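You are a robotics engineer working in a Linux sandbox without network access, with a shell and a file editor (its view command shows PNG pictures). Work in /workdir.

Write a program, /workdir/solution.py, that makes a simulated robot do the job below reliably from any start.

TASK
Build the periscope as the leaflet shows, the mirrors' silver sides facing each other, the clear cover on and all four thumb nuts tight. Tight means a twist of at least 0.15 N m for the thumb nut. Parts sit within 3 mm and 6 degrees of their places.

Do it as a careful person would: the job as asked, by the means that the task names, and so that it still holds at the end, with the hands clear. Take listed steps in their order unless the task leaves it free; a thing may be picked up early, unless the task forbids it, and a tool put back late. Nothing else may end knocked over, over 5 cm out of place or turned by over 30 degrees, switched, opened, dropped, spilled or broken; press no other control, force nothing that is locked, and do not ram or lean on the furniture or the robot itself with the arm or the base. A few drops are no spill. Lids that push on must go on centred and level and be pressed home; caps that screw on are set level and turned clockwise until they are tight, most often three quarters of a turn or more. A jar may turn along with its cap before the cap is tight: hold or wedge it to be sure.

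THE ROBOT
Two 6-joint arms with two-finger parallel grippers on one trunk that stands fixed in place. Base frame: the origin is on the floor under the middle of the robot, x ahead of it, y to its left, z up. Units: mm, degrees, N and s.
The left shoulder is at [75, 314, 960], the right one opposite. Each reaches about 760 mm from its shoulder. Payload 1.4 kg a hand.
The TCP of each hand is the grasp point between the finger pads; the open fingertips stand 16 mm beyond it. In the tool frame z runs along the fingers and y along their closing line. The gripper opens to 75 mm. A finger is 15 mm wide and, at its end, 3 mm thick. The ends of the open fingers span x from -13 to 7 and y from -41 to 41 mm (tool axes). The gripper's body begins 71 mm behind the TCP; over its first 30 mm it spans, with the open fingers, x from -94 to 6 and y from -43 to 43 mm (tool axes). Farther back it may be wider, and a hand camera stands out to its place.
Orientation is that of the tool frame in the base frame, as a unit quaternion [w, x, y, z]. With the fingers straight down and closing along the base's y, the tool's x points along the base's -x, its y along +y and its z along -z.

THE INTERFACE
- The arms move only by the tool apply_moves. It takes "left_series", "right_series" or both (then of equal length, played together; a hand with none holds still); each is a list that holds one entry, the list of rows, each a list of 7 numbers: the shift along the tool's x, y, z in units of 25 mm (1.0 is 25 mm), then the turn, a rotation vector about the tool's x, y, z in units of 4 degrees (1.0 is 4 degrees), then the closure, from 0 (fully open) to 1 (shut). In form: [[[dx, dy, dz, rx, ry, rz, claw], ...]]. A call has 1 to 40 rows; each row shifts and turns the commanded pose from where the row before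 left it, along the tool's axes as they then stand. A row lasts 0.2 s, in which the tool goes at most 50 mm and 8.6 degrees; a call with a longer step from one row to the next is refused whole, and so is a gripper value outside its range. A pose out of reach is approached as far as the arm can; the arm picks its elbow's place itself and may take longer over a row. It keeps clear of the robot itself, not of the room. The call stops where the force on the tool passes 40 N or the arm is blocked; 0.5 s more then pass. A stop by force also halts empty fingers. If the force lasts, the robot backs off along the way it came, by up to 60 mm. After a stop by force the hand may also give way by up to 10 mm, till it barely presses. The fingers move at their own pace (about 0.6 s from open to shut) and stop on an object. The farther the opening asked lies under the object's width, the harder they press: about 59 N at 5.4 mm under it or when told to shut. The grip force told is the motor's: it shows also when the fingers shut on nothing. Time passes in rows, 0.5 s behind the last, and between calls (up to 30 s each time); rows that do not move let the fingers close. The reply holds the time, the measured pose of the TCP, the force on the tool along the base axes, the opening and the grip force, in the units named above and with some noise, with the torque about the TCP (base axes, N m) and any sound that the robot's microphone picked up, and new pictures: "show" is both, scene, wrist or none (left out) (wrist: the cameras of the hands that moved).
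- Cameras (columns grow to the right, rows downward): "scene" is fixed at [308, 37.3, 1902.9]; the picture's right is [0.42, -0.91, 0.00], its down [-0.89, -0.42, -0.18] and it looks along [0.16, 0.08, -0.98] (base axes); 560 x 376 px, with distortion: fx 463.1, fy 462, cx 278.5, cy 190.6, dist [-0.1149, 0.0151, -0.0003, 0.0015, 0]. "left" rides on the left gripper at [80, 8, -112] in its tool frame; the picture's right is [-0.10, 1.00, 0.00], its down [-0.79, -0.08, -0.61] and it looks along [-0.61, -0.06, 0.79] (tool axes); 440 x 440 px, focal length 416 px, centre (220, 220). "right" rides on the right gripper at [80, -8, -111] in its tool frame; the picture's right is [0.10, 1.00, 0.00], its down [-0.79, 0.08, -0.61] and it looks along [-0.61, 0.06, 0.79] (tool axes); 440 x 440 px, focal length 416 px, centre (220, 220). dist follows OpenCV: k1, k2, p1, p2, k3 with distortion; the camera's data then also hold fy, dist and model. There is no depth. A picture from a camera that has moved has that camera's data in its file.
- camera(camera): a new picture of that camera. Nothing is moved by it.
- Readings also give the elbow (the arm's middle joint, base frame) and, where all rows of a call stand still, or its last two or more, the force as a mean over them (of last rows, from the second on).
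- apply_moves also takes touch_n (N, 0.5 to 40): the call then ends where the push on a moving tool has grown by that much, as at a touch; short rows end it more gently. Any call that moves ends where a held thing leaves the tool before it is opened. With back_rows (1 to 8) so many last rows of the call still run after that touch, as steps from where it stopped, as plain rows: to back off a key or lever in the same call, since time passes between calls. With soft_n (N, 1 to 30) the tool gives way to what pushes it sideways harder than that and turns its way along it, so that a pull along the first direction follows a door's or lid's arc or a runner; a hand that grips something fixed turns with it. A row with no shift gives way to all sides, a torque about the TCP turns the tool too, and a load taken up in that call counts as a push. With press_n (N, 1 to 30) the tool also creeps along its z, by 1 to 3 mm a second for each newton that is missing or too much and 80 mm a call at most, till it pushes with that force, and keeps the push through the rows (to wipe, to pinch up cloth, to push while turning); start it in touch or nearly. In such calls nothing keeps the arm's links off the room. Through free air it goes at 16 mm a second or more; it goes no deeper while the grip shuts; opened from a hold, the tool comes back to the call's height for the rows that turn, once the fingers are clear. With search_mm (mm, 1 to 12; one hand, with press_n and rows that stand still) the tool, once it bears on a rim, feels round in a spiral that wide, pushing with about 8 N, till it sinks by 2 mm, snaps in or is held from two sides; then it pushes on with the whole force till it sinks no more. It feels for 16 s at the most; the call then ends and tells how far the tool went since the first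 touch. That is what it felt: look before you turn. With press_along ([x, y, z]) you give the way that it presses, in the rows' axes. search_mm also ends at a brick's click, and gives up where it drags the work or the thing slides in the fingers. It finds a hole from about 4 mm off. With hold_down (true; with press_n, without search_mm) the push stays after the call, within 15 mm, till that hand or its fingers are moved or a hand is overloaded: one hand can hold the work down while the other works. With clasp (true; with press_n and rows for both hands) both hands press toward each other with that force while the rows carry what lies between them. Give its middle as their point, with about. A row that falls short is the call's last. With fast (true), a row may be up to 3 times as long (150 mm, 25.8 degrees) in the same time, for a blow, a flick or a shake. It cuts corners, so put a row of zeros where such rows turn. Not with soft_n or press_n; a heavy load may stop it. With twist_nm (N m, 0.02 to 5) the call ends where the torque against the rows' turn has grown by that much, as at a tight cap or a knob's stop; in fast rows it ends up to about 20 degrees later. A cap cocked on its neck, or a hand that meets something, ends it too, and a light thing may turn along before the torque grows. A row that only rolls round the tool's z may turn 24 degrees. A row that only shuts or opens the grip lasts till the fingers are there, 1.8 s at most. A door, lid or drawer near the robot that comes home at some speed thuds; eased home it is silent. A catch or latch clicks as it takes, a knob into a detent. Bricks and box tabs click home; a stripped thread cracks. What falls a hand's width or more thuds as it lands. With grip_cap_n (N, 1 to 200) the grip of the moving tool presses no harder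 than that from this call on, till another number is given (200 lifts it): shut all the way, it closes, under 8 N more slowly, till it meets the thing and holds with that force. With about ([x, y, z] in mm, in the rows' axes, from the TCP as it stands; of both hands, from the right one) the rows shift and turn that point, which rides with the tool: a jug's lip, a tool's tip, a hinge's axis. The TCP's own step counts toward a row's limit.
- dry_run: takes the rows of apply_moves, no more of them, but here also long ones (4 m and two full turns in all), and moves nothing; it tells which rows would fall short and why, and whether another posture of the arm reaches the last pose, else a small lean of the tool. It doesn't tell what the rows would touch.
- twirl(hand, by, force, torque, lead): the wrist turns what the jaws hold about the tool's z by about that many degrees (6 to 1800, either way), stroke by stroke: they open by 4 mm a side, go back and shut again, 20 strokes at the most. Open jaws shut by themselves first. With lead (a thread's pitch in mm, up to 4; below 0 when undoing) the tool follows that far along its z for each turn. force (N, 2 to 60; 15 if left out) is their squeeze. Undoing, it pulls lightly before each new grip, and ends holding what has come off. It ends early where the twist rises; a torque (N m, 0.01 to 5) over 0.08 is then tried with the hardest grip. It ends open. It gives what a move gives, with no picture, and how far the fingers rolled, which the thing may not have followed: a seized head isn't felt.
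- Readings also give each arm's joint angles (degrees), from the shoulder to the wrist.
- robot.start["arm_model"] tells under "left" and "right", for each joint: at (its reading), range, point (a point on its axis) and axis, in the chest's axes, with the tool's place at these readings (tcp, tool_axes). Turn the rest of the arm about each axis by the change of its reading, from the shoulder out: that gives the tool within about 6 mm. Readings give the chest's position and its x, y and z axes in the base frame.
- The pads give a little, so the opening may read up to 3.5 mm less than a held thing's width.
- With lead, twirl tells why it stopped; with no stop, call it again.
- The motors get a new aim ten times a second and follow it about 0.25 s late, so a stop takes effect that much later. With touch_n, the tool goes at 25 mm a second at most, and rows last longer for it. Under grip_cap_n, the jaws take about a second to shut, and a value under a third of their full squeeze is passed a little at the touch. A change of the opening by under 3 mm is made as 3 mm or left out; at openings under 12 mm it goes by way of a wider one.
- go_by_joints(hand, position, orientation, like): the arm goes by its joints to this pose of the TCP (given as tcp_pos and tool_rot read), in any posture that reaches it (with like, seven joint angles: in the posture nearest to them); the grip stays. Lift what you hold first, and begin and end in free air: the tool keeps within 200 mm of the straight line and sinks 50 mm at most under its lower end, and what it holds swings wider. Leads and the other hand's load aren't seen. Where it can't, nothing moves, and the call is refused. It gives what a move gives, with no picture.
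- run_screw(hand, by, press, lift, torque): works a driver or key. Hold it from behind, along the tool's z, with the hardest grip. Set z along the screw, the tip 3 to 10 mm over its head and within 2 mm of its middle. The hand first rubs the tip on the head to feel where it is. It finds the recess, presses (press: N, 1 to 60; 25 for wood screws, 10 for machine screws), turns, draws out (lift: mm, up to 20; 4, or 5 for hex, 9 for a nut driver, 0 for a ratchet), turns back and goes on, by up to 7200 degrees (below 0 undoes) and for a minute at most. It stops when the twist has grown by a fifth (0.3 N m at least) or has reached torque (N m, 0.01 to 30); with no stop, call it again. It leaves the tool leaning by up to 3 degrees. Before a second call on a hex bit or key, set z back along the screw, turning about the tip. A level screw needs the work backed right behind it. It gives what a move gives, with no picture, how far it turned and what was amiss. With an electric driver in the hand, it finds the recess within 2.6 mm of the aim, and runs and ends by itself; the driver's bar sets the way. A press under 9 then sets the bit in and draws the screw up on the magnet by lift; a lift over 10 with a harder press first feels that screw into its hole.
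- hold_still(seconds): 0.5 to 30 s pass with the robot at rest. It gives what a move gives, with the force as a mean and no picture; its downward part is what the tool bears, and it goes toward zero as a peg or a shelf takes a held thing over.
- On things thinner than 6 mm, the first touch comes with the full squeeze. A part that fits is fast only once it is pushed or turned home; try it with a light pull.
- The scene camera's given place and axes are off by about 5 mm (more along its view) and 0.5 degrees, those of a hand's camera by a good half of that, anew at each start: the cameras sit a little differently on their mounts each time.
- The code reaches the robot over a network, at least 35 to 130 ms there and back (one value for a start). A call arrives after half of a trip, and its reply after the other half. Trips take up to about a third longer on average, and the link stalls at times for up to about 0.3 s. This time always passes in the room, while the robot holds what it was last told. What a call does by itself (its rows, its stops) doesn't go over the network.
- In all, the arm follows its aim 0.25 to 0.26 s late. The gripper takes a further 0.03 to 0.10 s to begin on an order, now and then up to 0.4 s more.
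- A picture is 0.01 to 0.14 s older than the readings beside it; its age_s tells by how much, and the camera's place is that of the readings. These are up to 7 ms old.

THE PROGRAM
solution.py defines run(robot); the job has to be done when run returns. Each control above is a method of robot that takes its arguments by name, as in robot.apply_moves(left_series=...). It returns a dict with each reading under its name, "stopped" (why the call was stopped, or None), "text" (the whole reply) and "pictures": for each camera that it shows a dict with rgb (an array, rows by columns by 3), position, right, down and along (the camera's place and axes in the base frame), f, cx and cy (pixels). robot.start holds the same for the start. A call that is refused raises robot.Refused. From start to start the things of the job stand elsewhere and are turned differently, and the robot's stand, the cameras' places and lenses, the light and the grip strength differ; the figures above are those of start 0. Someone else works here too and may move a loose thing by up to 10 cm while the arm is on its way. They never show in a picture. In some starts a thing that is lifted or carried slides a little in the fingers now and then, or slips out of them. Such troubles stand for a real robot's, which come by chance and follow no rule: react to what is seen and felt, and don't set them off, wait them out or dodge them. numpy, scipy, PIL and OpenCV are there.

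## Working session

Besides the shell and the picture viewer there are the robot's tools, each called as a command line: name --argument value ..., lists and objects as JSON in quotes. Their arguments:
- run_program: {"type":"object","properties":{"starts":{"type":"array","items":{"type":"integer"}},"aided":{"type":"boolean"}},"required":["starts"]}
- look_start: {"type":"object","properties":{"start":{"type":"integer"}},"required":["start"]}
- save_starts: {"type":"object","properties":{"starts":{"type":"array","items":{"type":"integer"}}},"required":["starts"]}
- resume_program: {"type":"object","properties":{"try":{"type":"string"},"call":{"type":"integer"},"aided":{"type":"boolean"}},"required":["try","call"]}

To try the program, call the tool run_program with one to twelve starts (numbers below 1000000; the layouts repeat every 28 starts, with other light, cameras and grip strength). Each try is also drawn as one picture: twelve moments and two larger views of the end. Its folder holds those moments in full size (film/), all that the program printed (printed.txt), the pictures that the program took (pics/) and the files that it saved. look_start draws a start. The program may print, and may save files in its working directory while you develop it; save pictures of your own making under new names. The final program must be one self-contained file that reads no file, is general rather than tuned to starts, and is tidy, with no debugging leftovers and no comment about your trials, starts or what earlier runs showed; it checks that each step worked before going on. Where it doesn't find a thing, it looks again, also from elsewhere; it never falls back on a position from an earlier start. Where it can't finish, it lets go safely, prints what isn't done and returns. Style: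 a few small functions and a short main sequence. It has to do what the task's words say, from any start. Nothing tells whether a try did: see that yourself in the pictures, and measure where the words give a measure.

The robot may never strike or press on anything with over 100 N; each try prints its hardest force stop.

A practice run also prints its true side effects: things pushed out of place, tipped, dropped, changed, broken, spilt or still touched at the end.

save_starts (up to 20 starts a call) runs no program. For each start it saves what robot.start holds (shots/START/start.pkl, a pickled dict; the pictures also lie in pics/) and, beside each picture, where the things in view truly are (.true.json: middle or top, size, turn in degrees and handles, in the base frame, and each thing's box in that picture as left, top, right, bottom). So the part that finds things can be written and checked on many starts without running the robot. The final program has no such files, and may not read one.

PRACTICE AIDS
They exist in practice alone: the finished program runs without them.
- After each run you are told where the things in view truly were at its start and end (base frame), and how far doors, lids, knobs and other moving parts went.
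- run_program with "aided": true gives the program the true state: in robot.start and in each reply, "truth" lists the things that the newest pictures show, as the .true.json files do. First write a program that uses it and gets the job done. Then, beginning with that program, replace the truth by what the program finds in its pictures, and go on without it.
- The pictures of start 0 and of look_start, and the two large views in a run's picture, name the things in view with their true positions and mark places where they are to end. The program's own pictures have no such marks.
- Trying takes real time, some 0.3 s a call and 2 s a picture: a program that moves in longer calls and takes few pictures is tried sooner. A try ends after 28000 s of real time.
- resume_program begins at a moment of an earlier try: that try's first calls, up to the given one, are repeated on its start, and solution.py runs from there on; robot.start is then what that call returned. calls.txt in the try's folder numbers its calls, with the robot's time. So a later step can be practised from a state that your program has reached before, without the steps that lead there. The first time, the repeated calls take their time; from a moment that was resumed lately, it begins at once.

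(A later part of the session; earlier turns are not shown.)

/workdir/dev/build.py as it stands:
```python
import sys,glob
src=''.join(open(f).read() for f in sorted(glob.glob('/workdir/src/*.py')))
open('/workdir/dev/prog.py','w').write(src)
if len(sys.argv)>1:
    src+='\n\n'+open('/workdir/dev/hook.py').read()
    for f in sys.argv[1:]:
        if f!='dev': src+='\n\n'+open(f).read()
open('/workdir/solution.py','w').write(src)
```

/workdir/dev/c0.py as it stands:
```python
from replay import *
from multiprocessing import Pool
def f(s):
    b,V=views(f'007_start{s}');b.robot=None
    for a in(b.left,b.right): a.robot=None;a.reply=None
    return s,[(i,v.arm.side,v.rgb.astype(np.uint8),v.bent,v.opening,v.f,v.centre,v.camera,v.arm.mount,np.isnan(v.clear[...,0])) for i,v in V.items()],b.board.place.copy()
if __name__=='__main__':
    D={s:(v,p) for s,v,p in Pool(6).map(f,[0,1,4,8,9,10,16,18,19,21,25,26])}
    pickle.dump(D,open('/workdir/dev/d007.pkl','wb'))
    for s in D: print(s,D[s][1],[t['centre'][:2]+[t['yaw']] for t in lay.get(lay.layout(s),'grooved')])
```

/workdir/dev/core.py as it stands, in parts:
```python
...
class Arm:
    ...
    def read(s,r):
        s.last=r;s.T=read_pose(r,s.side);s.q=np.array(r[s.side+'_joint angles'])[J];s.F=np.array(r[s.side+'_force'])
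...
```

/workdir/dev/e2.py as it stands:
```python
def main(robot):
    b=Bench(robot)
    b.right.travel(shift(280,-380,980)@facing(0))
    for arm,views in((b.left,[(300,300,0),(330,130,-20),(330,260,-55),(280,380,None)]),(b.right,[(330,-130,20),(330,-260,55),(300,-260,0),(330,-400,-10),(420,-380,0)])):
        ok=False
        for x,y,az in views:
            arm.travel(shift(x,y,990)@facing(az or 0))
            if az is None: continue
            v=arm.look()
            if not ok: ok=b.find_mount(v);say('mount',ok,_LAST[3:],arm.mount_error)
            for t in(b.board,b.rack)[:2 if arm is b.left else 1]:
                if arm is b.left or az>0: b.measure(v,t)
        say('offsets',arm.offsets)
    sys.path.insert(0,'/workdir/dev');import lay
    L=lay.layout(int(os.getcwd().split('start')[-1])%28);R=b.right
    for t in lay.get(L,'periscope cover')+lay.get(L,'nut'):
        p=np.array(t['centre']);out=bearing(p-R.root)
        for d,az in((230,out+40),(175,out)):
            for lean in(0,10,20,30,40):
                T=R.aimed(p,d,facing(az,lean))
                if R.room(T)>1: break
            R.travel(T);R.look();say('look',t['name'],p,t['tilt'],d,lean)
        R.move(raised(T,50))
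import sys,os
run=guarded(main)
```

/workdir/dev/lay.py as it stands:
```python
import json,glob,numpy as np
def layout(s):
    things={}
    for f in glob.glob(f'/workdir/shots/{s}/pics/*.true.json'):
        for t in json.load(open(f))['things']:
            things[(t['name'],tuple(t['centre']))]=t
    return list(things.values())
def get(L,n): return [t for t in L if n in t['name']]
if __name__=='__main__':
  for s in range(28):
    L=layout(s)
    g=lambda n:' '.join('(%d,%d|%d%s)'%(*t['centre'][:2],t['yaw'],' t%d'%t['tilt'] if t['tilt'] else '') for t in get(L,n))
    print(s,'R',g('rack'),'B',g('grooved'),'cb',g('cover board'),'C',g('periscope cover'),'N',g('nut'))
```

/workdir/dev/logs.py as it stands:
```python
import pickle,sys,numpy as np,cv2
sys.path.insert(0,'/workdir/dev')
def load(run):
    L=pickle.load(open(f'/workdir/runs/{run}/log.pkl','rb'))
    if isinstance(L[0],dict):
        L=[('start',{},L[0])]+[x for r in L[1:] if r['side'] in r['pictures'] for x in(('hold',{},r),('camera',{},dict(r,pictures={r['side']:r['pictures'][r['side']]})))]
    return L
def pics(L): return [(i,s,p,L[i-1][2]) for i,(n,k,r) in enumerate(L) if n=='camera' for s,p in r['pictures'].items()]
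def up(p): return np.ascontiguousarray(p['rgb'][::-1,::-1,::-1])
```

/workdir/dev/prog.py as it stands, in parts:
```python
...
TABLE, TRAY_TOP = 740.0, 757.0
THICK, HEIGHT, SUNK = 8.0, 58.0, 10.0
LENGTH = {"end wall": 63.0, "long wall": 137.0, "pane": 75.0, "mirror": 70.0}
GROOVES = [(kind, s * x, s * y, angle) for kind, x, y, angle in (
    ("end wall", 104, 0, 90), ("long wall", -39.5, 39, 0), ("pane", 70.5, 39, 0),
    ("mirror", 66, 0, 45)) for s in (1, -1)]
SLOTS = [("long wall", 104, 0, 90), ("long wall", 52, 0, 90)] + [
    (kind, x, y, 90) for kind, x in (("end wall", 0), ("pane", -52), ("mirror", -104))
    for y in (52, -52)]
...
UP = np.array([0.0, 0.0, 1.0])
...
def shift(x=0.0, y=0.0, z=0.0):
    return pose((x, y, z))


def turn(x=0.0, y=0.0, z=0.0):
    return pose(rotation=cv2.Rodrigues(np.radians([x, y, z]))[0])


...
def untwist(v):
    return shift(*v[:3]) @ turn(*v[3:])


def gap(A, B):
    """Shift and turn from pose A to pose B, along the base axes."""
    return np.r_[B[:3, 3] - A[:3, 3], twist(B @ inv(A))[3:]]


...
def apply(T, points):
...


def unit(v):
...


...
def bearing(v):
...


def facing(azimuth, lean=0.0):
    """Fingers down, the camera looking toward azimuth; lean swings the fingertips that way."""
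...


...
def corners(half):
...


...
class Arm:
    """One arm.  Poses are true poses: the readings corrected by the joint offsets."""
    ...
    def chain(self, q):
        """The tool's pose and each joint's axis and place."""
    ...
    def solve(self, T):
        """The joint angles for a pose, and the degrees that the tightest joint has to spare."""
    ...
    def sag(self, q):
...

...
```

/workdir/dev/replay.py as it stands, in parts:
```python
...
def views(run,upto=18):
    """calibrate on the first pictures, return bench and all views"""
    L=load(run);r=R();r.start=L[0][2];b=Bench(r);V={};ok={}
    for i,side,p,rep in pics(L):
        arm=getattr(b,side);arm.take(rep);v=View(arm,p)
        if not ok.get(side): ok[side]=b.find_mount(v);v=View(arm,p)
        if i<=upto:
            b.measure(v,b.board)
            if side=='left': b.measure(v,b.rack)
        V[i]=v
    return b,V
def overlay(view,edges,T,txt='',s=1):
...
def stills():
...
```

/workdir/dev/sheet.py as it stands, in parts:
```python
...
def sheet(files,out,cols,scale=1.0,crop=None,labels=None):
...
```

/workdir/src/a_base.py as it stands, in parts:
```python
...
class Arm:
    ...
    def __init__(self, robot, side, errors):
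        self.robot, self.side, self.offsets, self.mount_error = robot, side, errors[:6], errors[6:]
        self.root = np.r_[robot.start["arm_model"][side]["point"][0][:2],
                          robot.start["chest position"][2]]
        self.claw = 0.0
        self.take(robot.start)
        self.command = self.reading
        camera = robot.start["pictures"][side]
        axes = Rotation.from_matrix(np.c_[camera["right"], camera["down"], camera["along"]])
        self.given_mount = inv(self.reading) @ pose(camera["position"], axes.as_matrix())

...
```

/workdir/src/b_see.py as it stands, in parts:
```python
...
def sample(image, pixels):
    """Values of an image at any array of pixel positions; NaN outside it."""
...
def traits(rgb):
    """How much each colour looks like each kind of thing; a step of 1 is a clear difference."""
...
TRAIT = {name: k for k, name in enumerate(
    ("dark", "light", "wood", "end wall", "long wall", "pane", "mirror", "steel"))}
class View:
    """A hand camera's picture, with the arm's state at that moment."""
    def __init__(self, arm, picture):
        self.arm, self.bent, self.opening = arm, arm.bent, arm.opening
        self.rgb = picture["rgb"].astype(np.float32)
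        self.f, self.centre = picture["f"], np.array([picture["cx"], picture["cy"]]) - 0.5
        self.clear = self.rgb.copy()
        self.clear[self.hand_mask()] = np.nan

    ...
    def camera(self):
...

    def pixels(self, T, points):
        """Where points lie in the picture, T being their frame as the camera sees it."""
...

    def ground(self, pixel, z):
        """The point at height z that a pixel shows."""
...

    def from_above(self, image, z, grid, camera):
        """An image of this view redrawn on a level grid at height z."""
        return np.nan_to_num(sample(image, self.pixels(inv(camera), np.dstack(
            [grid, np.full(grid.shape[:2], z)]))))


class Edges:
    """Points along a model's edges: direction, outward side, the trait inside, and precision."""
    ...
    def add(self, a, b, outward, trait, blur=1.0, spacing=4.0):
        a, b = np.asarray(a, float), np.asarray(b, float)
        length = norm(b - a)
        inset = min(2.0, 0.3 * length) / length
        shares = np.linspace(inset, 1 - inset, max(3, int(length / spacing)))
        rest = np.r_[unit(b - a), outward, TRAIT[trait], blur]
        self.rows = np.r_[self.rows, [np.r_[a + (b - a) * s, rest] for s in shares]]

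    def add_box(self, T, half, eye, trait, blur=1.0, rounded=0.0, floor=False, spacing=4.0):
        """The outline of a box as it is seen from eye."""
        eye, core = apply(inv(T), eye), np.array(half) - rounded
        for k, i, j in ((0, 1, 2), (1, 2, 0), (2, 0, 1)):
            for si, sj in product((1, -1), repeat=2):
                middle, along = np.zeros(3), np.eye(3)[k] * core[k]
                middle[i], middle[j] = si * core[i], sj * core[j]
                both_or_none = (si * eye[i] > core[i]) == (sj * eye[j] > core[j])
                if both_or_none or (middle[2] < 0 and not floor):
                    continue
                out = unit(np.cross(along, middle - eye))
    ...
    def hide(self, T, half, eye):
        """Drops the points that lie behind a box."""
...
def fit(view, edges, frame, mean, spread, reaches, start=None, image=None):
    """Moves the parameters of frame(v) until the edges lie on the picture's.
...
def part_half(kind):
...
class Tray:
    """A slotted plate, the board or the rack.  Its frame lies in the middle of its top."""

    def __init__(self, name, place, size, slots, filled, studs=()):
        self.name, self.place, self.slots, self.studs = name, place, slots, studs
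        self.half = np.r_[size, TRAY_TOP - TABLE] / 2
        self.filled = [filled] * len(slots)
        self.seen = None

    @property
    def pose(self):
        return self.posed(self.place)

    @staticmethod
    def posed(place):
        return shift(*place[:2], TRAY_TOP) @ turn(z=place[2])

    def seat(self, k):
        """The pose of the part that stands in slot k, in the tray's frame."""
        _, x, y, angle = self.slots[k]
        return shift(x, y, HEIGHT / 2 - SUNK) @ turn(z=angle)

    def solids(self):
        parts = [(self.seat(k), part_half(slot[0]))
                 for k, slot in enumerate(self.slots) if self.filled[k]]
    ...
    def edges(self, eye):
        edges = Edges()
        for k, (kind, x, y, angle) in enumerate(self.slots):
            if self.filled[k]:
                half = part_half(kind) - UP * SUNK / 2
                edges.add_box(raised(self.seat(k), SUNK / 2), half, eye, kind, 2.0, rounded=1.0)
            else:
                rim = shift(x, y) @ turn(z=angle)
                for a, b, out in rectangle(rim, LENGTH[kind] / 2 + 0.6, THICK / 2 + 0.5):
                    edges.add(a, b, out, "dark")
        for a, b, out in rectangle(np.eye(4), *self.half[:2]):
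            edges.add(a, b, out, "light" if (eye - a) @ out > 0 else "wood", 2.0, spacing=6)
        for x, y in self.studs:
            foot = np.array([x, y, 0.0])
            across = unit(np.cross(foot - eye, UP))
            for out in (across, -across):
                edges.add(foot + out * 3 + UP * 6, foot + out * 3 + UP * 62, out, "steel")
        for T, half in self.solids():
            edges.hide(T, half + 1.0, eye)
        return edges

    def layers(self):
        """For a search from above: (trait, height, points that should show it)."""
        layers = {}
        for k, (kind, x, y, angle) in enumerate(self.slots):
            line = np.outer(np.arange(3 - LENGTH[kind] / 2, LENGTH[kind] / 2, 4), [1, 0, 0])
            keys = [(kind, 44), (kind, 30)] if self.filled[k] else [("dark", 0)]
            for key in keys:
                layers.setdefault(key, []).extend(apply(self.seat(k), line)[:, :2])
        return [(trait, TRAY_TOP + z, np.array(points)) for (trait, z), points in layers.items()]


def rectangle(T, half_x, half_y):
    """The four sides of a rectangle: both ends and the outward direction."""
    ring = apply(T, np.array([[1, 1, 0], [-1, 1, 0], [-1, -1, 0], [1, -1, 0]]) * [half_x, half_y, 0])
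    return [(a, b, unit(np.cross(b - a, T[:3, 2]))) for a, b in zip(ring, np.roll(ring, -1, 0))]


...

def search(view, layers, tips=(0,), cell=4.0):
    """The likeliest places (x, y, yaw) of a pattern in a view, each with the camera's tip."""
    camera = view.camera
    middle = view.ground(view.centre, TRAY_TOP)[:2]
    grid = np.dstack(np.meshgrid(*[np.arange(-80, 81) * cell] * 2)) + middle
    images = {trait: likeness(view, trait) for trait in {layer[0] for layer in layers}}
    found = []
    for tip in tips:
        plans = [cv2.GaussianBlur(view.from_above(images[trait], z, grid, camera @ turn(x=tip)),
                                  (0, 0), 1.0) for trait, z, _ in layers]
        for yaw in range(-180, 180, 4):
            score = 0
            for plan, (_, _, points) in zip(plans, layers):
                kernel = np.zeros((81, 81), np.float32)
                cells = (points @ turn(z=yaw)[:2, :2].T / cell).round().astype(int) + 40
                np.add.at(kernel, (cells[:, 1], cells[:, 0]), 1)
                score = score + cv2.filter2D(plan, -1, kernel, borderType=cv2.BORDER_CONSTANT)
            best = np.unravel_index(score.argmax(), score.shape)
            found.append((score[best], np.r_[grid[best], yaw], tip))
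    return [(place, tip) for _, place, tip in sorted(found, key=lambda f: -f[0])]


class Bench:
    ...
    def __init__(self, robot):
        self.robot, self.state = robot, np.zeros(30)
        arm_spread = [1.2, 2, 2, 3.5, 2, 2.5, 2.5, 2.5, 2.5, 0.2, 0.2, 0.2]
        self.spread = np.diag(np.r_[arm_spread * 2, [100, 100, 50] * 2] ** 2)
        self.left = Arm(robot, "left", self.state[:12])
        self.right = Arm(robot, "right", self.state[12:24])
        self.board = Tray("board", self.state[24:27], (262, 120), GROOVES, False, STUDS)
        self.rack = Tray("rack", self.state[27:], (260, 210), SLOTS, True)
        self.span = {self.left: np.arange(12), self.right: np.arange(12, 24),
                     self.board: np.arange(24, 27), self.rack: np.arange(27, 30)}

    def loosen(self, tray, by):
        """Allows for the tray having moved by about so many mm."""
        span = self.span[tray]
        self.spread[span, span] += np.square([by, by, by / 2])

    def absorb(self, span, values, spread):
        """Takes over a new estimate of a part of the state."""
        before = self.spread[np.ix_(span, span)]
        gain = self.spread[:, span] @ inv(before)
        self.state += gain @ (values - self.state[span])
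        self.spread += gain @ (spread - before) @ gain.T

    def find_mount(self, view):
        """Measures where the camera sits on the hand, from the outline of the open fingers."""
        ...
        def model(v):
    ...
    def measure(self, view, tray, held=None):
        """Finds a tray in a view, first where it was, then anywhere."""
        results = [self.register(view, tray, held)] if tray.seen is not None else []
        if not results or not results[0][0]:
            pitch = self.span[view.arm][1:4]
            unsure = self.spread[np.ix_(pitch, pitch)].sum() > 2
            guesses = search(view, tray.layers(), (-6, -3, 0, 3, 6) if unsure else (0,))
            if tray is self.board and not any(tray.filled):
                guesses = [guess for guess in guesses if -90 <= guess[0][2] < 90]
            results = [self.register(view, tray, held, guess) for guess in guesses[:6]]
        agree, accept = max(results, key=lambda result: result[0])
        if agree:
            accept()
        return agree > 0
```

```bash
cd /workdir
python - <<'E'
s=open('/workdir/src/b_see.py').read()
s=s.replace('''        arm_spread = [1.2, 2, 2, 3.5, 2, 2.5, 2.5, 2.5, 2.5, 0.2, 0.2, 0.2]
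        self.spread = np.diag(np.r_[arm_spread * 2, [100, 100, 50] * 2] ** 2)
''','''        arm_spread = [1.5, 3, 3, 4, 2.5, 3, 2.5, 2.5, 2.5, 0.2, 0.2, 0.2]
        self.spread = np.diag(np.r_[arm_spread * 2, [100, 100, 50] * 2] ** 2)
''')
s=s.replace('''                     self.board: np.arange(24, 27), self.rack: np.arange(27, 30)}
''','''                     self.board: np.arange(24, 27), self.rack: np.arange(27, 30)}
        for arm in (self.left, self.right):
            self.tie_offsets(arm)

    def tie_offsets(self, arm):
        """Amid its workspace an arm's offsets turn the tool but hardly shift it."""
        T = pose(arm.root + [300, 0, -80]) @ facing(0)
        q, span = arm.solve(T)[0], self.span[arm][:6]
        _, axes, points = arm.chain(q)
        J = np.radians(np.cross(axes, T[:3, 3] - points)).T / 3.0
        spread = inv(inv(self.spread[np.ix_(span, span)]) + J.T @ J)
        self.absorb(span, -spread @ J.T @ J @ arm.sag(q), spread)
''')
s=s.replace('''        shares = np.linspace(inset, 1 - inset, max(3, int(length / spacing)))
        rest = np.r_[unit(b - a), outward, TRAIT[trait], blur]
        self.rows = np.r_[self.rows, [np.r_[a + (b - a) * s, rest] for s in shares]]
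''','''        shares = np.linspace(inset, 1 - inset, max(3, int(length / spacing)))
        self.put(a + np.outer(shares, b - a), unit(b - a), outward, trait, blur)

    def put(self, points, along, outward, trait, blur=1.0):
        rows = np.zeros((len(points), 11))
        rows[:, :3], rows[:, 3:6], rows[:, 6:9] = points, along, outward
        rows[:, 9:] = TRAIT[trait], blur
        self.rows = np.r_[self.rows, rows]

    def add_circle(self, radius, z, trait, blur=1.0, count=36, bulge=0):
        angles = np.radians(np.arange(count) * 360 / count)
        out = np.c_[np.cos(angles), np.sin(angles), 0 * angles]
        self.put(out * radius + UP * z, np.cross(UP, out), unit(out + UP * bulge), trait, blur)
''')
open('/workdir/src/b_see.py','w').write(s)
E
cat > src/c_things.py <<'E'


# ---------------------------------------------------------------- the cover and the nuts

PLATE, HANDLE, MAT = np.array([131, 60, 2.0]), np.array([35, 9.0, 14]), np.array([135, 105, 6.0])
# A nut's frame lies in the middle of its body, z toward its flat side.  Radius, bottom and top:
NUT_BODY, NUT_COLLAR, NUT_HOLE = (12.8, -6.5, 6.5), (7.5, -11.5, -6.5), 3.3


def locate(view, model, T, spread, reaches=(10, 6)):
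    """Refines the pose of a thing with edges model(eye); also counts agreeing and seen points."""
    before, v = inv(view.camera) @ T, np.zeros(6)
    for stage in (reaches, (4, 3, 2)):
        edges = model(inv(before @ untwist(v))[:3, 3])
        v, _, agree, seen = fit(view, edges, lambda v: before @ untwist(v), np.zeros(6),
                                np.diag(np.square(spread)), stage, v)
    return T @ untwist(v), agree, seen


def cover_edges(eye):
    """The cover's frame lies in the middle of its plate's underside."""
    edges, handle = Edges(), shift(z=2 * PLATE[2] + HANDLE[2])
    edges.add_box(shift(z=PLATE[2]), PLATE, eye, "steel", 1.5, floor=True, spacing=6)
    edges.hide(handle, HANDLE + 1, eye)
    edges.add_box(handle, HANDLE, eye, "wood", rounded=3.0, floor=True, spacing=2.5)
    return edges


def mat_edges(eye):
    """The board that the cover and the nuts lie on; its frame lies in the middle of its top."""
    edges = Edges()
    edges.add_box(shift(z=-MAT[2]), MAT, eye, "wood", 1.5, floor=True, spacing=6)
    return edges


def nut_edges(eye):
    edges = Edges()
    for radius, low, high in (NUT_BODY, NUT_COLLAR):
        edges.add_circle(radius, low, "dark", bulge=-1)
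        edges.add_circle(radius, high, "dark", bulge=1)
        for side in (1, -1) if norm(eye[:2]) > radius else ():
            out = turn(z=bearing(eye) + side * np.degrees(np.arccos(radius / norm(eye[:2]))))[:3, 0]
            edges.add(out * radius + UP * low, out * radius + UP * high, out, "dark", spacing=2)
    points, along, outward = edges.rows[:, :3], edges.rows[:, 3:6], edges.rows[:, 6:9]
    sight = unit(points - eye)
    aside = unit(np.cross(sight, along))
    aside *= np.sign((aside * outward).sum(1, keepdims=True))
    rays = (points + aside * 0.5)[:, None] + sight[:, None] * np.arange(-30, 30, 0.5)[:, None]
    for radius, low, high in (NUT_BODY, NUT_COLLAR):
        inside = (norm(rays[..., :2], axis=2) < radius) & (rays[..., 2] > low) & (rays[..., 2] < high)
        edges.rows[inside.any(1), 10] = 0
    edges.rows = edges.rows[edges.rows[:, 10] > 0]
    if abs(unit(eye)[2]) > 0.3:
        edges.add_circle(NUT_HOLE, NUT_BODY[2] if eye[2] > 0 else NUT_COLLAR[1], "dark", count=20)
    return edges
E
python dev/build.py dev/e2.py; cd dev; OMP_NUM_THREADS=1 python c0.py; cat > c4.py <<'E'
from replay import *
from sheet import sheet
S=stills();ims=[];res={}
for s,V in S.items():
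    t=lay.get(lay.layout(s),'periscope cover')[0]
    for v in V[-10:-8]:
        T0=shift(*t['centre'][:2],t['centre'][2]-16)@turn(z=t['yaw'])
        T,a,n=locate(v,cover_edges,T0,[8,8,3,3,3,3],(14,10,6))
        C=inv(v.camera)@T;e=cover_edges(inv(C)[:3,3]);ims.append(overlay(v,e,C,f'{s} {a}/{n}'))
        print(s,a,n,gap(T0,T))
sheet(ims[:12],'../v/a.png',4)
E
python c4.py
```

```text
0 [561.42 156.09  17.27] [[558.0, 157.0, -163.0]]
1 [550.6   76.16 -55.74] [[552.0, 76.0, -56.0]]
4 [ 505.54 -124.3    89.17] [[504.0, -125.0, 89.0]]
8 [542.99  19.91  82.3 ] [[537.0, 22.0, -97.0]]
9 [591.4    8.76  61.6 ] [[590.0, 11.0, -118.0]]
10 [584.26 -54.67   3.83] [[582.0, -55.0, 4.0]]
16 [579.    35.75  12.94] [[578.0, 37.0, -167.0]]
18 [491.66 107.15 -21.46] [[492.0, 107.0, 158.0]]
19 [581.46   2.43  43.91] [[580.0, 3.0, 44.0]]
21 [553.26 -66.45  83.48] [[550.0, -65.0, 84.0]]
25 [495.07  58.77 -62.98] [[492.0, 59.0, -63.0]]
26 [562.37 -23.76  53.32] [[563.0, -25.0, 53.0]]
0 103 139 [2.38 1.24 3.88 0.15 0.3  0.34]
0 91 130 [-6.89 -4.8  11.92 -2.82  0.    0.17]
1 95 142 [ 1.47 -0.56  6.69 -1.1   2.88  2.06]
1 77 104 [-8.24  0.73 11.52 -3.7  -0.18 -0.03]
4 89 132 [-5.21 -7.24 13.35 -2.53  2.48  1.53]
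4 80 108 [-2.73 -4.56  6.88 -4.9   0.31  0.68]
8 115 149 [ 1.97  4.37  3.7  -0.6   0.09 -0.31]
8 77 108 [ 4.37  3.36 11.71 -3.48  0.01 -0.37]
9 37 144 [ 2.23  1.29 -6.95 11.87 -2.87 -1.9 ]
9 55 134 [13.47  8.27  3.85 -0.09  3.47 -0.92]
10 92 139 [ 1.59 -3.12  7.22 -1.32  0.27  0.42]
10 77 107 [-6.77 -1.98 10.53 -3.88  0.13  0.29]
16 97 149 [-3.64 -4.09  7.97 -2.42  1.39  0.96]
16 45 99 [-5.33 -0.12  6.59  2.14 -7.23  0.15]
18 89 144 [ 0.94 -4.22  4.73 -0.48  0.53 -0.11]
18 80 117 [-4.1  -1.15  5.71 -1.51  0.42 -0.46]
19 92 144 [-2.46 -5.94  6.39 -1.93  0.23 -0.09]
19 77 109 [-9.41 -4.66  5.3  -3.98  0.25 -0.25]
21 95 134 [-4.51 -6.17 11.71  0.6   3.33 -0.18]
21 82 113 [-1.22  3.31  6.57  0.31  0.5   0.06]
25 92 140 [ 2.49 -2.94  5.09 -1.6   1.54  1.36]
25 84 111 [-7.66 -1.27  8.7  -4.24 -0.85 -0.33]
26 106 148 [ 1.71 -0.01  8.34 -1.36  2.95  2.02]
26 77 99 [-7.89  0.83 12.86 -4.06 -0.54 -0.34]
```

View /workdir/v/a.png

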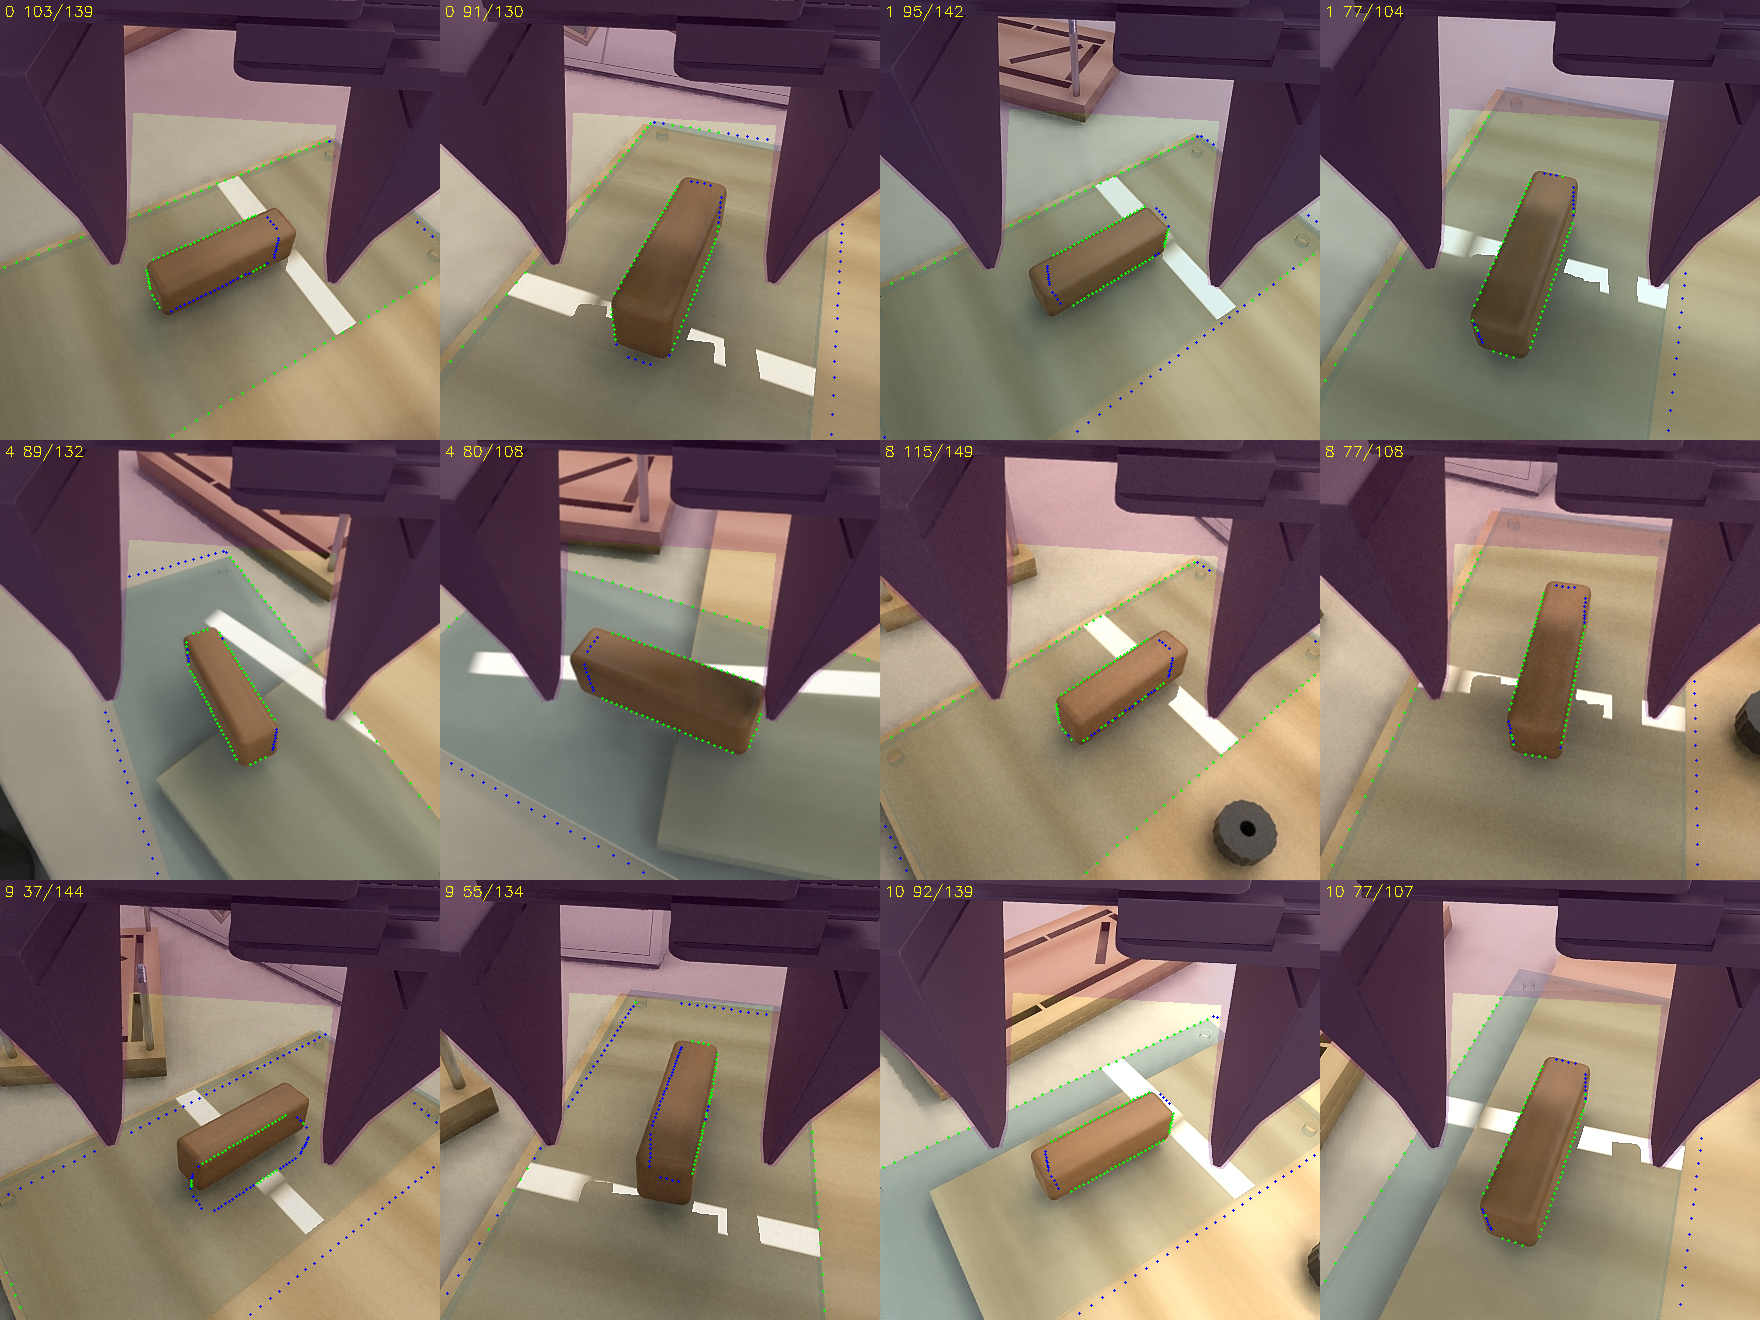

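```bash
cd /workdir && python - <<'E'
s=open('/workdir/src/b_see.py').read()
s=s.replace('''    """A slotted plate, the board or the rack.  Its frame lies in the middle of its top."""

    def __init__(self, name, place, size, slots, filled, studs=()):
        self.name, self.place, self.slots, self.studs = name, place, slots, studs
        self.half = np.r_[size, TRAY_TOP - TABLE] / 2
''','''    """A wooden plate on the table.  Its frame lies in the middle of its top."""

    def __init__(self, name, place, size, slots=(), filled=False, studs=()):
        self.name, self.place, self.slots, self.studs = name, place, slots, studs
        self.half, self.top = np.array(size) / 2, TABLE + size[2]
''')
s=s.replace('''    @staticmethod
    def posed(place):
        return shift(*place[:2], TRAY_TOP) @ turn(z=place[2])
''','''    def posed(self, place):
        return shift(*place[:2], self.top) @ turn(z=place[2])
''')
s=s.replace('''        for a, b, out in rectangle(np.eye(4), *self.half[:2]):
            edges.add(a, b, out, "light" if (eye - a) @ out > 0 else "wood", 2.0, spacing=6)
''','''        edges.add_box(shift(z=-self.half[2]), self.half, eye, "wood", 2.0, floor=True,
                      spacing=6 if self.slots else 3)
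''')
s=s.replace('''        return [(trait, TRAY_TOP + z, np.array(points)) for (trait, z), points in layers.items()]
''','''        if not self.slots:
            layers = {("wood", 0): ring(self.half - 9), ("table", 0): ring(self.half + 12)}
        return [(trait, self.top + z, np.array(points)) for (trait, z), points in layers.items()]
''')
a=s.index('def rectangle');b=s.index('def search')
s=s[:a]+'''def rectangle(T, half):
    """The four sides of a rectangle: both ends and the outward direction."""
    ends = apply(T, corners([*half[:2], 0])[[0, 4, 6, 2]])
    return [(a, b, unit(np.cross(b - a, T[:3, 2]))) for a, b in zip(ends, np.roll(ends, -1, 0))]


def ring(half, spacing=5):
    """Points (x, y) around a rectangle."""
    return np.concatenate([np.linspace(a, b, int(norm(b - a) / spacing) + 1, endpoint=False)
                           for a, b, _ in rectangle(np.eye(4), half)])[:, :2]


def likeness(view, kind):
    """An image that is near 1 where the picture shows a kind of thing and 0 elsewhere."""
    dark, _, wood, yellow, green, _, red, _ = np.moveaxis(
        traits(cv2.GaussianBlur(view.rgb, (0, 0), 0.8)), -1, 0)
    around = traits(cv2.morphologyEx(view.rgb, cv2.MORPH_CLOSE, np.ones((23, 23), np.uint8)))
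    signs = {
        "dark": [(dark - around[..., TRAIT["dark"]]) / 2, around[..., TRAIT["wood"]] - 1],
        "end wall": [2 * (yellow - 3.2), red < 1.4],
        "long wall": [2 * (green - 0.6), red < 1.4],
        "mirror": [2 * (red - 1.7)],
        "pane": [0 * red],
        "wood": [wood - 1.5, 4 * (1.2 - red)],
        "table": [2.2 - wood],
        "handle": [4 * (red - 0.9), 3.4 - yellow],
        "not handle": [4 * (0.9 - red)]}[kind]
    image = np.prod(np.clip(signs, 0, 1), axis=0) * ~np.isnan(view.clear[..., 0])
    return image.astype(np.float32)


'''+s[b:]
s=s.replace("rectangle(rim, LENGTH[kind] / 2 + 0.6, THICK / 2 + 0.5)","rectangle(rim, part_half(kind) + 0.55)")
s=s.replace("np.zeros(30)","np.zeros(33)").replace("[100, 100, 50] * 2]","[100, 100, 50] * 3]")
s=s.replace('''(262, 120), GROOVES''','(262, 120, 17), GROOVES').replace('''self.state[27:], (260, 210), SLOTS, True)
''','''self.state[27:30], (260, 210, 17), SLOTS, True)
        self.mat = Tray("cover's board", self.state[30:], (270, 210, 12))
''').replace("self.rack: np.arange(27, 30)}","self.rack: np.arange(27, 30),\n                     self.mat: np.arange(30, 33)}")
s=s.replace("if tray is self.board and not any(tray.filled):","if not any(tray.filled):")
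open('/workdir/src/b_see.py','w').write(s)
s=open('/workdir/src/c_things.py').read()
a=s.index('def mat_edges');b=s.index('def nut_edges');s=s[:a]+s[b:]
s=s.replace("PLATE, HANDLE, MAT = np.array([131, 60, 2.0]), np.array([35, 9.0, 14]), np.array([135, 105, 6.0])","PLATE, HANDLE = np.array([131, 60, 2.0]), np.array([40, 10, 14.0])")
open('/workdir/src/c_things.py','w').write(s)
E
python dev/build.py dev/e2.py; cd dev; cat > c5.py <<'E'
from replay import *
from sheet import sheet
S=stills();ims=[]
for s,V in S.items():
    Lo=lay.layout(s);t=lay.get(Lo,'periscope cover')[0];m=lay.get(Lo,'cover board')[0]
    v=V[5];C=inv(v.camera);tr=traits(cv2.GaussianBlur(v.clear,(0,0),1.5))
    T=shift(*t['centre'][:2],784)@turn(z=t['yaw']);M=shift(*m['centre'][:2],752)@turn(z=m['yaw']+90)
    def at(T,p): 
        o=np.concatenate([sample(traits(cv2.GaussianBlur(w.clear,(0,0),1))[...,[2,3,6]].astype(np.float32),w.pixels(inv(w.camera)@T,p)) for w in V[3:10]])
        return np.nanmedian(o,0)
    g=lambda x,y,z=0:np.array([[a,b,z] for a in x for b in y])
    print(s,'handle',at(T,g([-20,0,20],[-3,0,3])),'thru',at(T,g([-90,-70,70,90],[-30,-20],-30)),'mat',at(M,g([-60,-30,0,30,60],[-60,-80])),'table',at(M,g([-160,-170],[-60,0,60],-12)))
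    for k in('wood','table','handle'):
        if s in(1,4,10,16): ims.append(np.uint8(likeness(v,k)[::-1,::-1,None].repeat(3,2)*255))
    if s in(1,4,10,16): ims.append(np.uint8(v.rgb[::-1,::-1,::-1]))
sheet(ims,'../v/a.png',8,.5)
E
python c5.py 2>&1 | grep -v Warn
```

```text
  return np.nanmedian(o,0)
0 handle [3.53 1.72 0.96] thru [1.87 1.07 0.27] mat [2.5  1.34 0.49] table [0.74 0.43 0.1 ]
1 handle [2.56 1.33 0.58] thru [ 1.09  0.76 -0.06] mat [1.59 0.97 0.13] table [-0.06  0.09 -0.2 ]
4 handle [3.83 1.87 1.04] thru [ 0.21  0.18 -0.07] mat [2.47 1.33 0.48] table [nan nan nan]
8 handle [3.82 1.81 1.09] thru [2.17 1.2  0.37] mat [2.95 1.53 0.65] table [1.17 0.62 0.24]
9 handle [3.61 1.75 0.99] thru [1.9  1.1  0.26] mat [2.73 1.45 0.54] table [0.94 0.54 0.15]
10 handle [3.39 1.65 0.92] thru [1.94 1.11 0.28] mat [2.47 1.33 0.46] table [0.71 0.43 0.07]
16 handle [3.09 1.52 0.82] thru [1.51 0.89 0.16] mat [2.09 1.16 0.36] table [-0.59 -0.15 -0.34]
18 handle [3.67 1.76 1.03] thru [2.14 1.18 0.36] mat [2.64 1.4  0.57] table [1.05 0.57 0.2 ]
19 handle [3.67 1.77 1.02] thru [2.17 1.21 0.36] mat [2.77 1.47 0.57] table [1.13 0.62 0.21]
21 handle [3.91 1.89 1.08] thru [ 0.03  0.14 -0.19] mat [2.59 1.36 0.53] table [-0.09  0.08 -0.2 ]
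25 handle [3.31 1.61 0.93] thru [1.87 1.06 0.27] mat [2.45 1.31 0.47] table [0.8  0.45 0.14]
26 handle [3.42 1.66 0.94] thru [2.05 1.17 0.3 ] mat [2.55 1.38 0.5 ] table [0.9  0.52 0.12]
```

View /workdir/v/a.png

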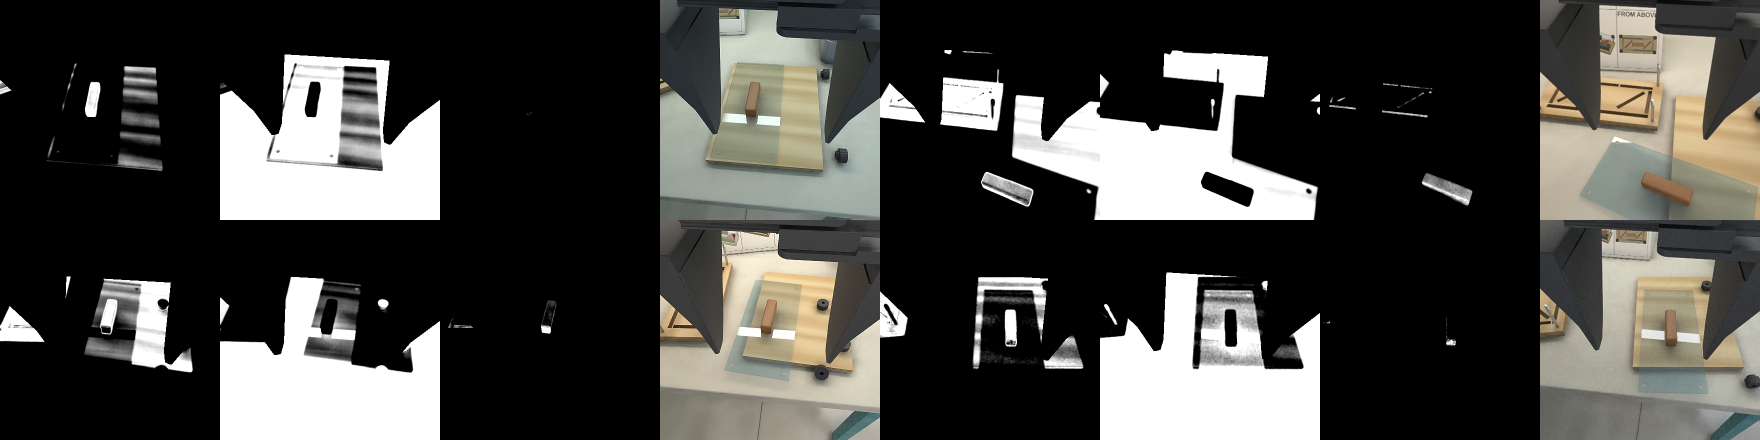

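```bash
cd /workdir/dev; cat > c6.py <<'E'
from replay import *
S=stills()
for s,V in S.items():
    Lo=lay.layout(s);m=lay.get(Lo,'rack')[0]
    for side in('left','right'):
        W=[v for v in V[:8] if v.side==side];F=[];Tb=[];E=[]
        for v in W:
            m_=cv2.erode(np.isnan(v.clear[...,0]).astype(np.uint8),np.ones((15,15)))>0;m_[:120]=False if 0 else m_[:120];m_[320:]=False
            f=np.mean(v.rgb[m_],0);F.append(np.log(f[[0,2]]/f[1]))
            pts=np.array([[m['centre'][0]+a,m['centre'][1]+b,740] for a in range(-190,-150,5) for b in range(-480,-100,10)])
            o=sample(v.clear,v.pixels(inv(v.camera),pts));o=o[~np.isnan(o[:,0])]
            if len(o)>20: o=np.median(o,0);Tb.append(np.log(o[[0,2]]/o[1]))
            px=v.clear[~np.isnan(v.clear[...,0])];px=px[(px.sum(1)>np.median(px.sum(1))*.8)&(px.max(1)<250)]
            w=np.log(px[:,[0,2]]/px[:,1:2]+1e-3);H,xe,ye=np.histogram2d(w[:,0],w[:,1],[np.arange(-.2,.3,.005),np.arange(-.3,.2,.005)])
            i,j=np.unravel_index(cv2.GaussianBlur(H,(0,0),2).argmax(),H.shape);E.append([xe[i],ye[j]])
        t=np.median(Tb,0) if Tb else np.nan*np.ones(2)
        print(s,side[0],'table',t*100,'finger-table',(np.mean(F,0)-t)*100,np.std(F,0)*100,'mode-table',((np.array(E)-t)*100).round().astype(int).tolist())
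E
python c6.py
```

```text
0 l table [  4.96 -13.44] finger-table [-4.43  3.87] [1.32 1.38] mode-table [[0, -1], [1, -1], [0, -1]]
0 r table [ 3.77 -9.87] finger-table [-4.01  7.7 ] [0.63 0.69] mode-table [[0, -1], [-1, 1], [-2, 2], [-2, 2], [-2, 1]]
1 l table [  6.4  -13.34] finger-table [-3.7   2.37] [1.16 1.73] mode-table [[0, 0], [0, 0], [0, 0]]
1 r table [-5.4  -6.26] finger-table [-5.24  7.07] [0.68 0.83] mode-table [[0, -1], [0, -1], [-2, 2], [-2, 2], [-2, 2]]
4 l table [  6.8  -11.57] finger-table [-5.19  2.05] [1.52 2.42] mode-table [[-2, -1], [0, 0], [0, 0]]
4 r table [  5.28 -11.47] finger-table [-3.04  5.29] [0.47 0.63] mode-table [[0, 0], [0, 0], [0, 0], [-1, 1], [-1, 0]]
8 l table [  8.86 -15.47] finger-table [-3.04  2.66] [1.43 2.03] mode-table [[-1, -1], [0, -1], [0, -1]]
8 r table [  7.88 -12.61] finger-table [-2.24  6.94] [0.69 0.63] mode-table [[1, -1], [0, 0], [0, 1], [-2, 2], [-2, 2]]
9 l table [  4.28 -11.49] finger-table [-3.09  0.99] [2.31 1.91] mode-table [[-1, -1], [0, -1], [0, -1]]
9 r table [  5.02 -11.65] finger-table [-2.62  6.15] [0.83 0.79] mode-table [[0, 0], [-1, 0], [-1, 1], [-2, 1], [-2, 1]]
10 l table [  7.53 -14.98] finger-table [-3.44  2.1 ] [1.76 1.42] mode-table [[-1, -1], [0, -1], [0, -1]]
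10 r table [  4.62 -11.29] finger-table [-2.23  5.82] [0.7 0.6] mode-table [[0, -1], [-1, 0], [-1, 1], [-2, 1], [-2, 1]]
16 l table [ 5.83 -8.68] finger-table [-4.02  3.88] [1.52 1.88] mode-table [[-1, -1], [0, 0], [0, -1]]
16 r table [ 1.39 -8.  ] finger-table [-3.11  7.38] [0.71 0.69] mode-table [[0, -1], [0, -1], [0, 0], [-1, 2], [-1, 2]]
18 l table [ 11.24 -13.66] finger-table [-2.36  2.39] [1.08 2.08] mode-table [[-1, -1], [0, 0], [0, 0]]
18 r table [  6.88 -11.36] finger-table [-2.24  6.11] [0.54 0.57] mode-table [[0, -1], [0, -1], [-1, 1], [-2, 1], [-2, 1]]
19 l table [  4.59 -10.19] finger-table [-4.07  3.2 ] [1.74 1.65] mode-table [[-1, -1], [0, -1], [0, -1]]
19 r table [  6.88 -12.59] finger-table [-1.95  5.76] [0.87 0.75] mode-table [[0, 0], [0, 0], [-1, 1], [-2, 1], [-2, 1]]
21 l table [  9.51 -15.13] finger-table [-3.93  0.59] [1.93 2.45] mode-table [[-2, -1], [0, 0], [0, -1]]
21 r table [  6.35 -11.38] finger-table [-2.34  5.08] [0.59 0.87] mode-table [[1, -1], [1, -1], [0, -1], [-2, 1], [0, 0]]
25 l table [  6.74 -11.7 ] finger-table [-3.37  3.5 ] [1.23 2.28] mode-table [[0, 0], [0, 0], [0, 0]]
25 r table [ 4.65 -9.61] finger-table [-2.78  6.41] [0.6  0.75] mode-table [[0, -1], [0, 0], [-2, 1], [-2, 2], [-2, 1]]
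26 l table [  6.33 -11.73] finger-table [-4.21  1.25] [1.65 1.43] mode-table [[-1, -1], [0, 0], [0, 0]]
26 r table [  5.05 -11.92] finger-table [-2.34  4.28] [0.56 0.59] mode-table [[0, -1], [0, -1], [0, 0], [-2, 1], [-1, 0]]
```

```bash
cd /workdir && python - <<'E'
s=open('/workdir/src/b_see.py').read()
s=s.replace('''        self.rgb = picture["rgb"].astype(np.float32)
''','''        self.rgb = picture["rgb"].astype(np.float32) * arm.balance
''')
s=s.replace('''    def from_above(''','''    def balance(self):
        """Gains that give the commonest light colour, the table's, its usual hue."""
        seen = self.clear[~np.isnan(self.clear[..., 0])] + 1
        seen = seen[(seen.sum(1) > 0.8 * np.median(seen.sum(1))) & (seen.max(1) < 250)]
        hues, bins = np.log(seen[:, ::2] / seen[:, 1:2]), np.arange(-0.3, 0.3, 0.005)
        counts = cv2.GaussianBlur(np.histogram2d(*hues.T, bins)[0], (0, 0), 2)
        red, blue = bins[list(np.unravel_index(counts.argmax(), counts.shape))]
        return np.exp([0.05 - red, 0, -0.125 - blue], dtype=np.float32)

    def from_above(''')
s=s.replace('''[wood - 1.5, 4 * (1.2 - red)]''','[2 * (wood - 1.3), 4 * (1.2 - red)]').replace('[2.2 - wood]','[2 * (1.7 - wood)]')
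s=s.replace('[4 * (red - 0.9), 3.4 - yellow]','[6 * (red - 0.68), 3.4 - yellow]').replace('[4 * (0.9 - red)]','[6 * (0.85 - red)]')
open('/workdir/src/b_see.py','w').write(s)
s=open('/workdir/src/a_base.py').read()
s=s.replace("        self.claw = 0.0\n","        self.claw, self.balance = 0.0, np.ones(3, np.float32)\n")
open('/workdir/src/a_base.py','w').write(s)
s=open('/workdir/src/c_things.py').read()
s=s.replace('''def nut_edges''','''def find_cover(view):
    """The cover's pose, or None."""
    inside = np.concatenate([ring(HANDLE - inset, 4) for inset in (3, 7)])
    layers = [("handle", TABLE + 38, inside), ("not handle", TABLE + 38, ring(HANDLE + 24))]
    fits = [locate(view, cover_edges, shift(*place[:2], TABLE + 12) @ turn(z=place[2]),
                   [8, 8, 3, 3, 3, 4], (14, 9, 6))
            for place, _ in search(view, layers)[:8:2]]
    T, agree, seen = max(fits, key=lambda f: f[1])
    return T if agree > max(70, 0.6 * seen) else None


def nut_edges''')
s+='''

def dark_spots(view):
    """Pixels at the middles of dark grey patches that are about as large as a nut."""
    shade = traits(cv2.GaussianBlur(view.rgb, (0, 0), 1.0))
    around = cv2.morphologyEx(shade[..., TRAIT["light"]].copy(), cv2.MORPH_CLOSE, np.ones((95, 95)))
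    dark = (around - shade[..., TRAIT["light"]] > 2.6) & (abs(shade[..., TRAIT["wood"]]) < 1.6)
    dark = (dark & ~np.isnan(view.clear[..., 0])).astype(np.uint8)
    depth = cv2.distanceTransform(np.pad(dark, 1), cv2.DIST_L2, 5)[1:-1, 1:-1]
    spots = []
    while depth.max() > 4:
        pixel = np.array(np.unravel_index(depth.argmax(), depth.shape)[::-1])
        radius = view.f * 13 / norm(view.ground(pixel, TABLE + 15) - view.camera[:3, 3])
        if 0.45 * radius < depth.max() < 1.25 * radius:
            spots.append(pixel)
        cv2.circle(depth, pixel, int(max(1.4 * radius, 1.5 * depth.max())), 0, -1)
    return spots


def find_nut(view, pixel, z):
    """The pose of a nut that shows at a pixel and lies about at height z, and the fit's merit."""
    ways = [(0, 0), (180, 0)] + list(product((45, 90), range(0, 360, 30)))
    fits = [locate(view, nut_edges, pose(view.ground(pixel, z)) @ turn(z=heading) @ turn(y=tilt),
                   [6, 6, 6, 12, 12, 0.01], (12, 8, 6)) for tilt, heading in ways]
    return sorted(((T, agree / max(seen, 45)) for T, agree, seen in fits), key=lambda f: -f[1])
'''
open('/workdir/src/c_things.py','w').write(s)
s=open('/workdir/dev/replay.py').read()
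s=s.replace("if not ok.get(side): ok[side]=b.find_mount(v);v=View(arm,p)","""if not ok.get(side):
            arm.balance=arm.balance*v.balance();ok[side]=b.find_mount(v);v=View(arm,p)""")
s=s.replace("        V[i]=v","        if side=='right' and i<27: print(run,i,'mat',b.measure(v,b.mat),b.mat.place)\n        V[i]=v")
open('/workdir/dev/replay.py','w').write(s)
E
python dev/build.py dev/e2.py; cd dev; sed -i 's/Pool(6)/Pool(2)/; s/v.rgb.astype(np.uint8)/v.rgb.astype(np.float16)/' c0.py; OMP_NUM_THREADS=1 python c0.py | sort | awk '/mat/{printf "%s%s %s %s %s %s %s |",($2==14?"\n" $1 " ":""),$2,substr($4,1,1),$5,$6,$7,$8; next}{print}'
```

```text
multiprocessing.pool.RemoteTraceback: 
"""
Traceback (most recent call last):
  File "/workdir/dev/c0.py", line 4, in f
    b,V=views(f'007_start{s}');b.robot=None
        ~~~~~^^^^^^^^^^^^^^^^^
  File "/workdir/dev/replay.py", line 17, in views
    if side=='right' and i<27: print(run,i,'mat',b.measure(v,b.mat),b.mat.place)
                                                 ~~~~~~~~~^^^^^^^^^
  File "/workdir/dev/prog.py", line 679, in measure
    guesses = search(view, tray.layers(), (-6, -3, 0, 3, 6) if unsure else (0,))
  File "/workdir/dev/prog.py", line 560, in search
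    np.add.at(kernel, (cells[:, 1], cells[:, 0]), 1)
    ~~~~~~~~~^^^^^^^^^^^^^^^^^^^^^^^^^^^^^^^^^^^^^^^
IndexError: index 81 is out of bounds for axis 1 with size 81
"""

The above exception was the direct cause of the following exception:

Traceback (most recent call last):
  File "/workdir/dev/c0.py", line 8, in <module>
    D={s:(v,p) for s,v,p in Pool(2).map(f,[0,1,4,8,9,10,16,18,19,21,25,26])}
                            ~~~~~~~~~~~^^^^^^^^^^^^^^^^^^^^^^^^^^^^^^^^^^^^
IndexError: index 81 is out of bounds for axis 1 with size 81
```

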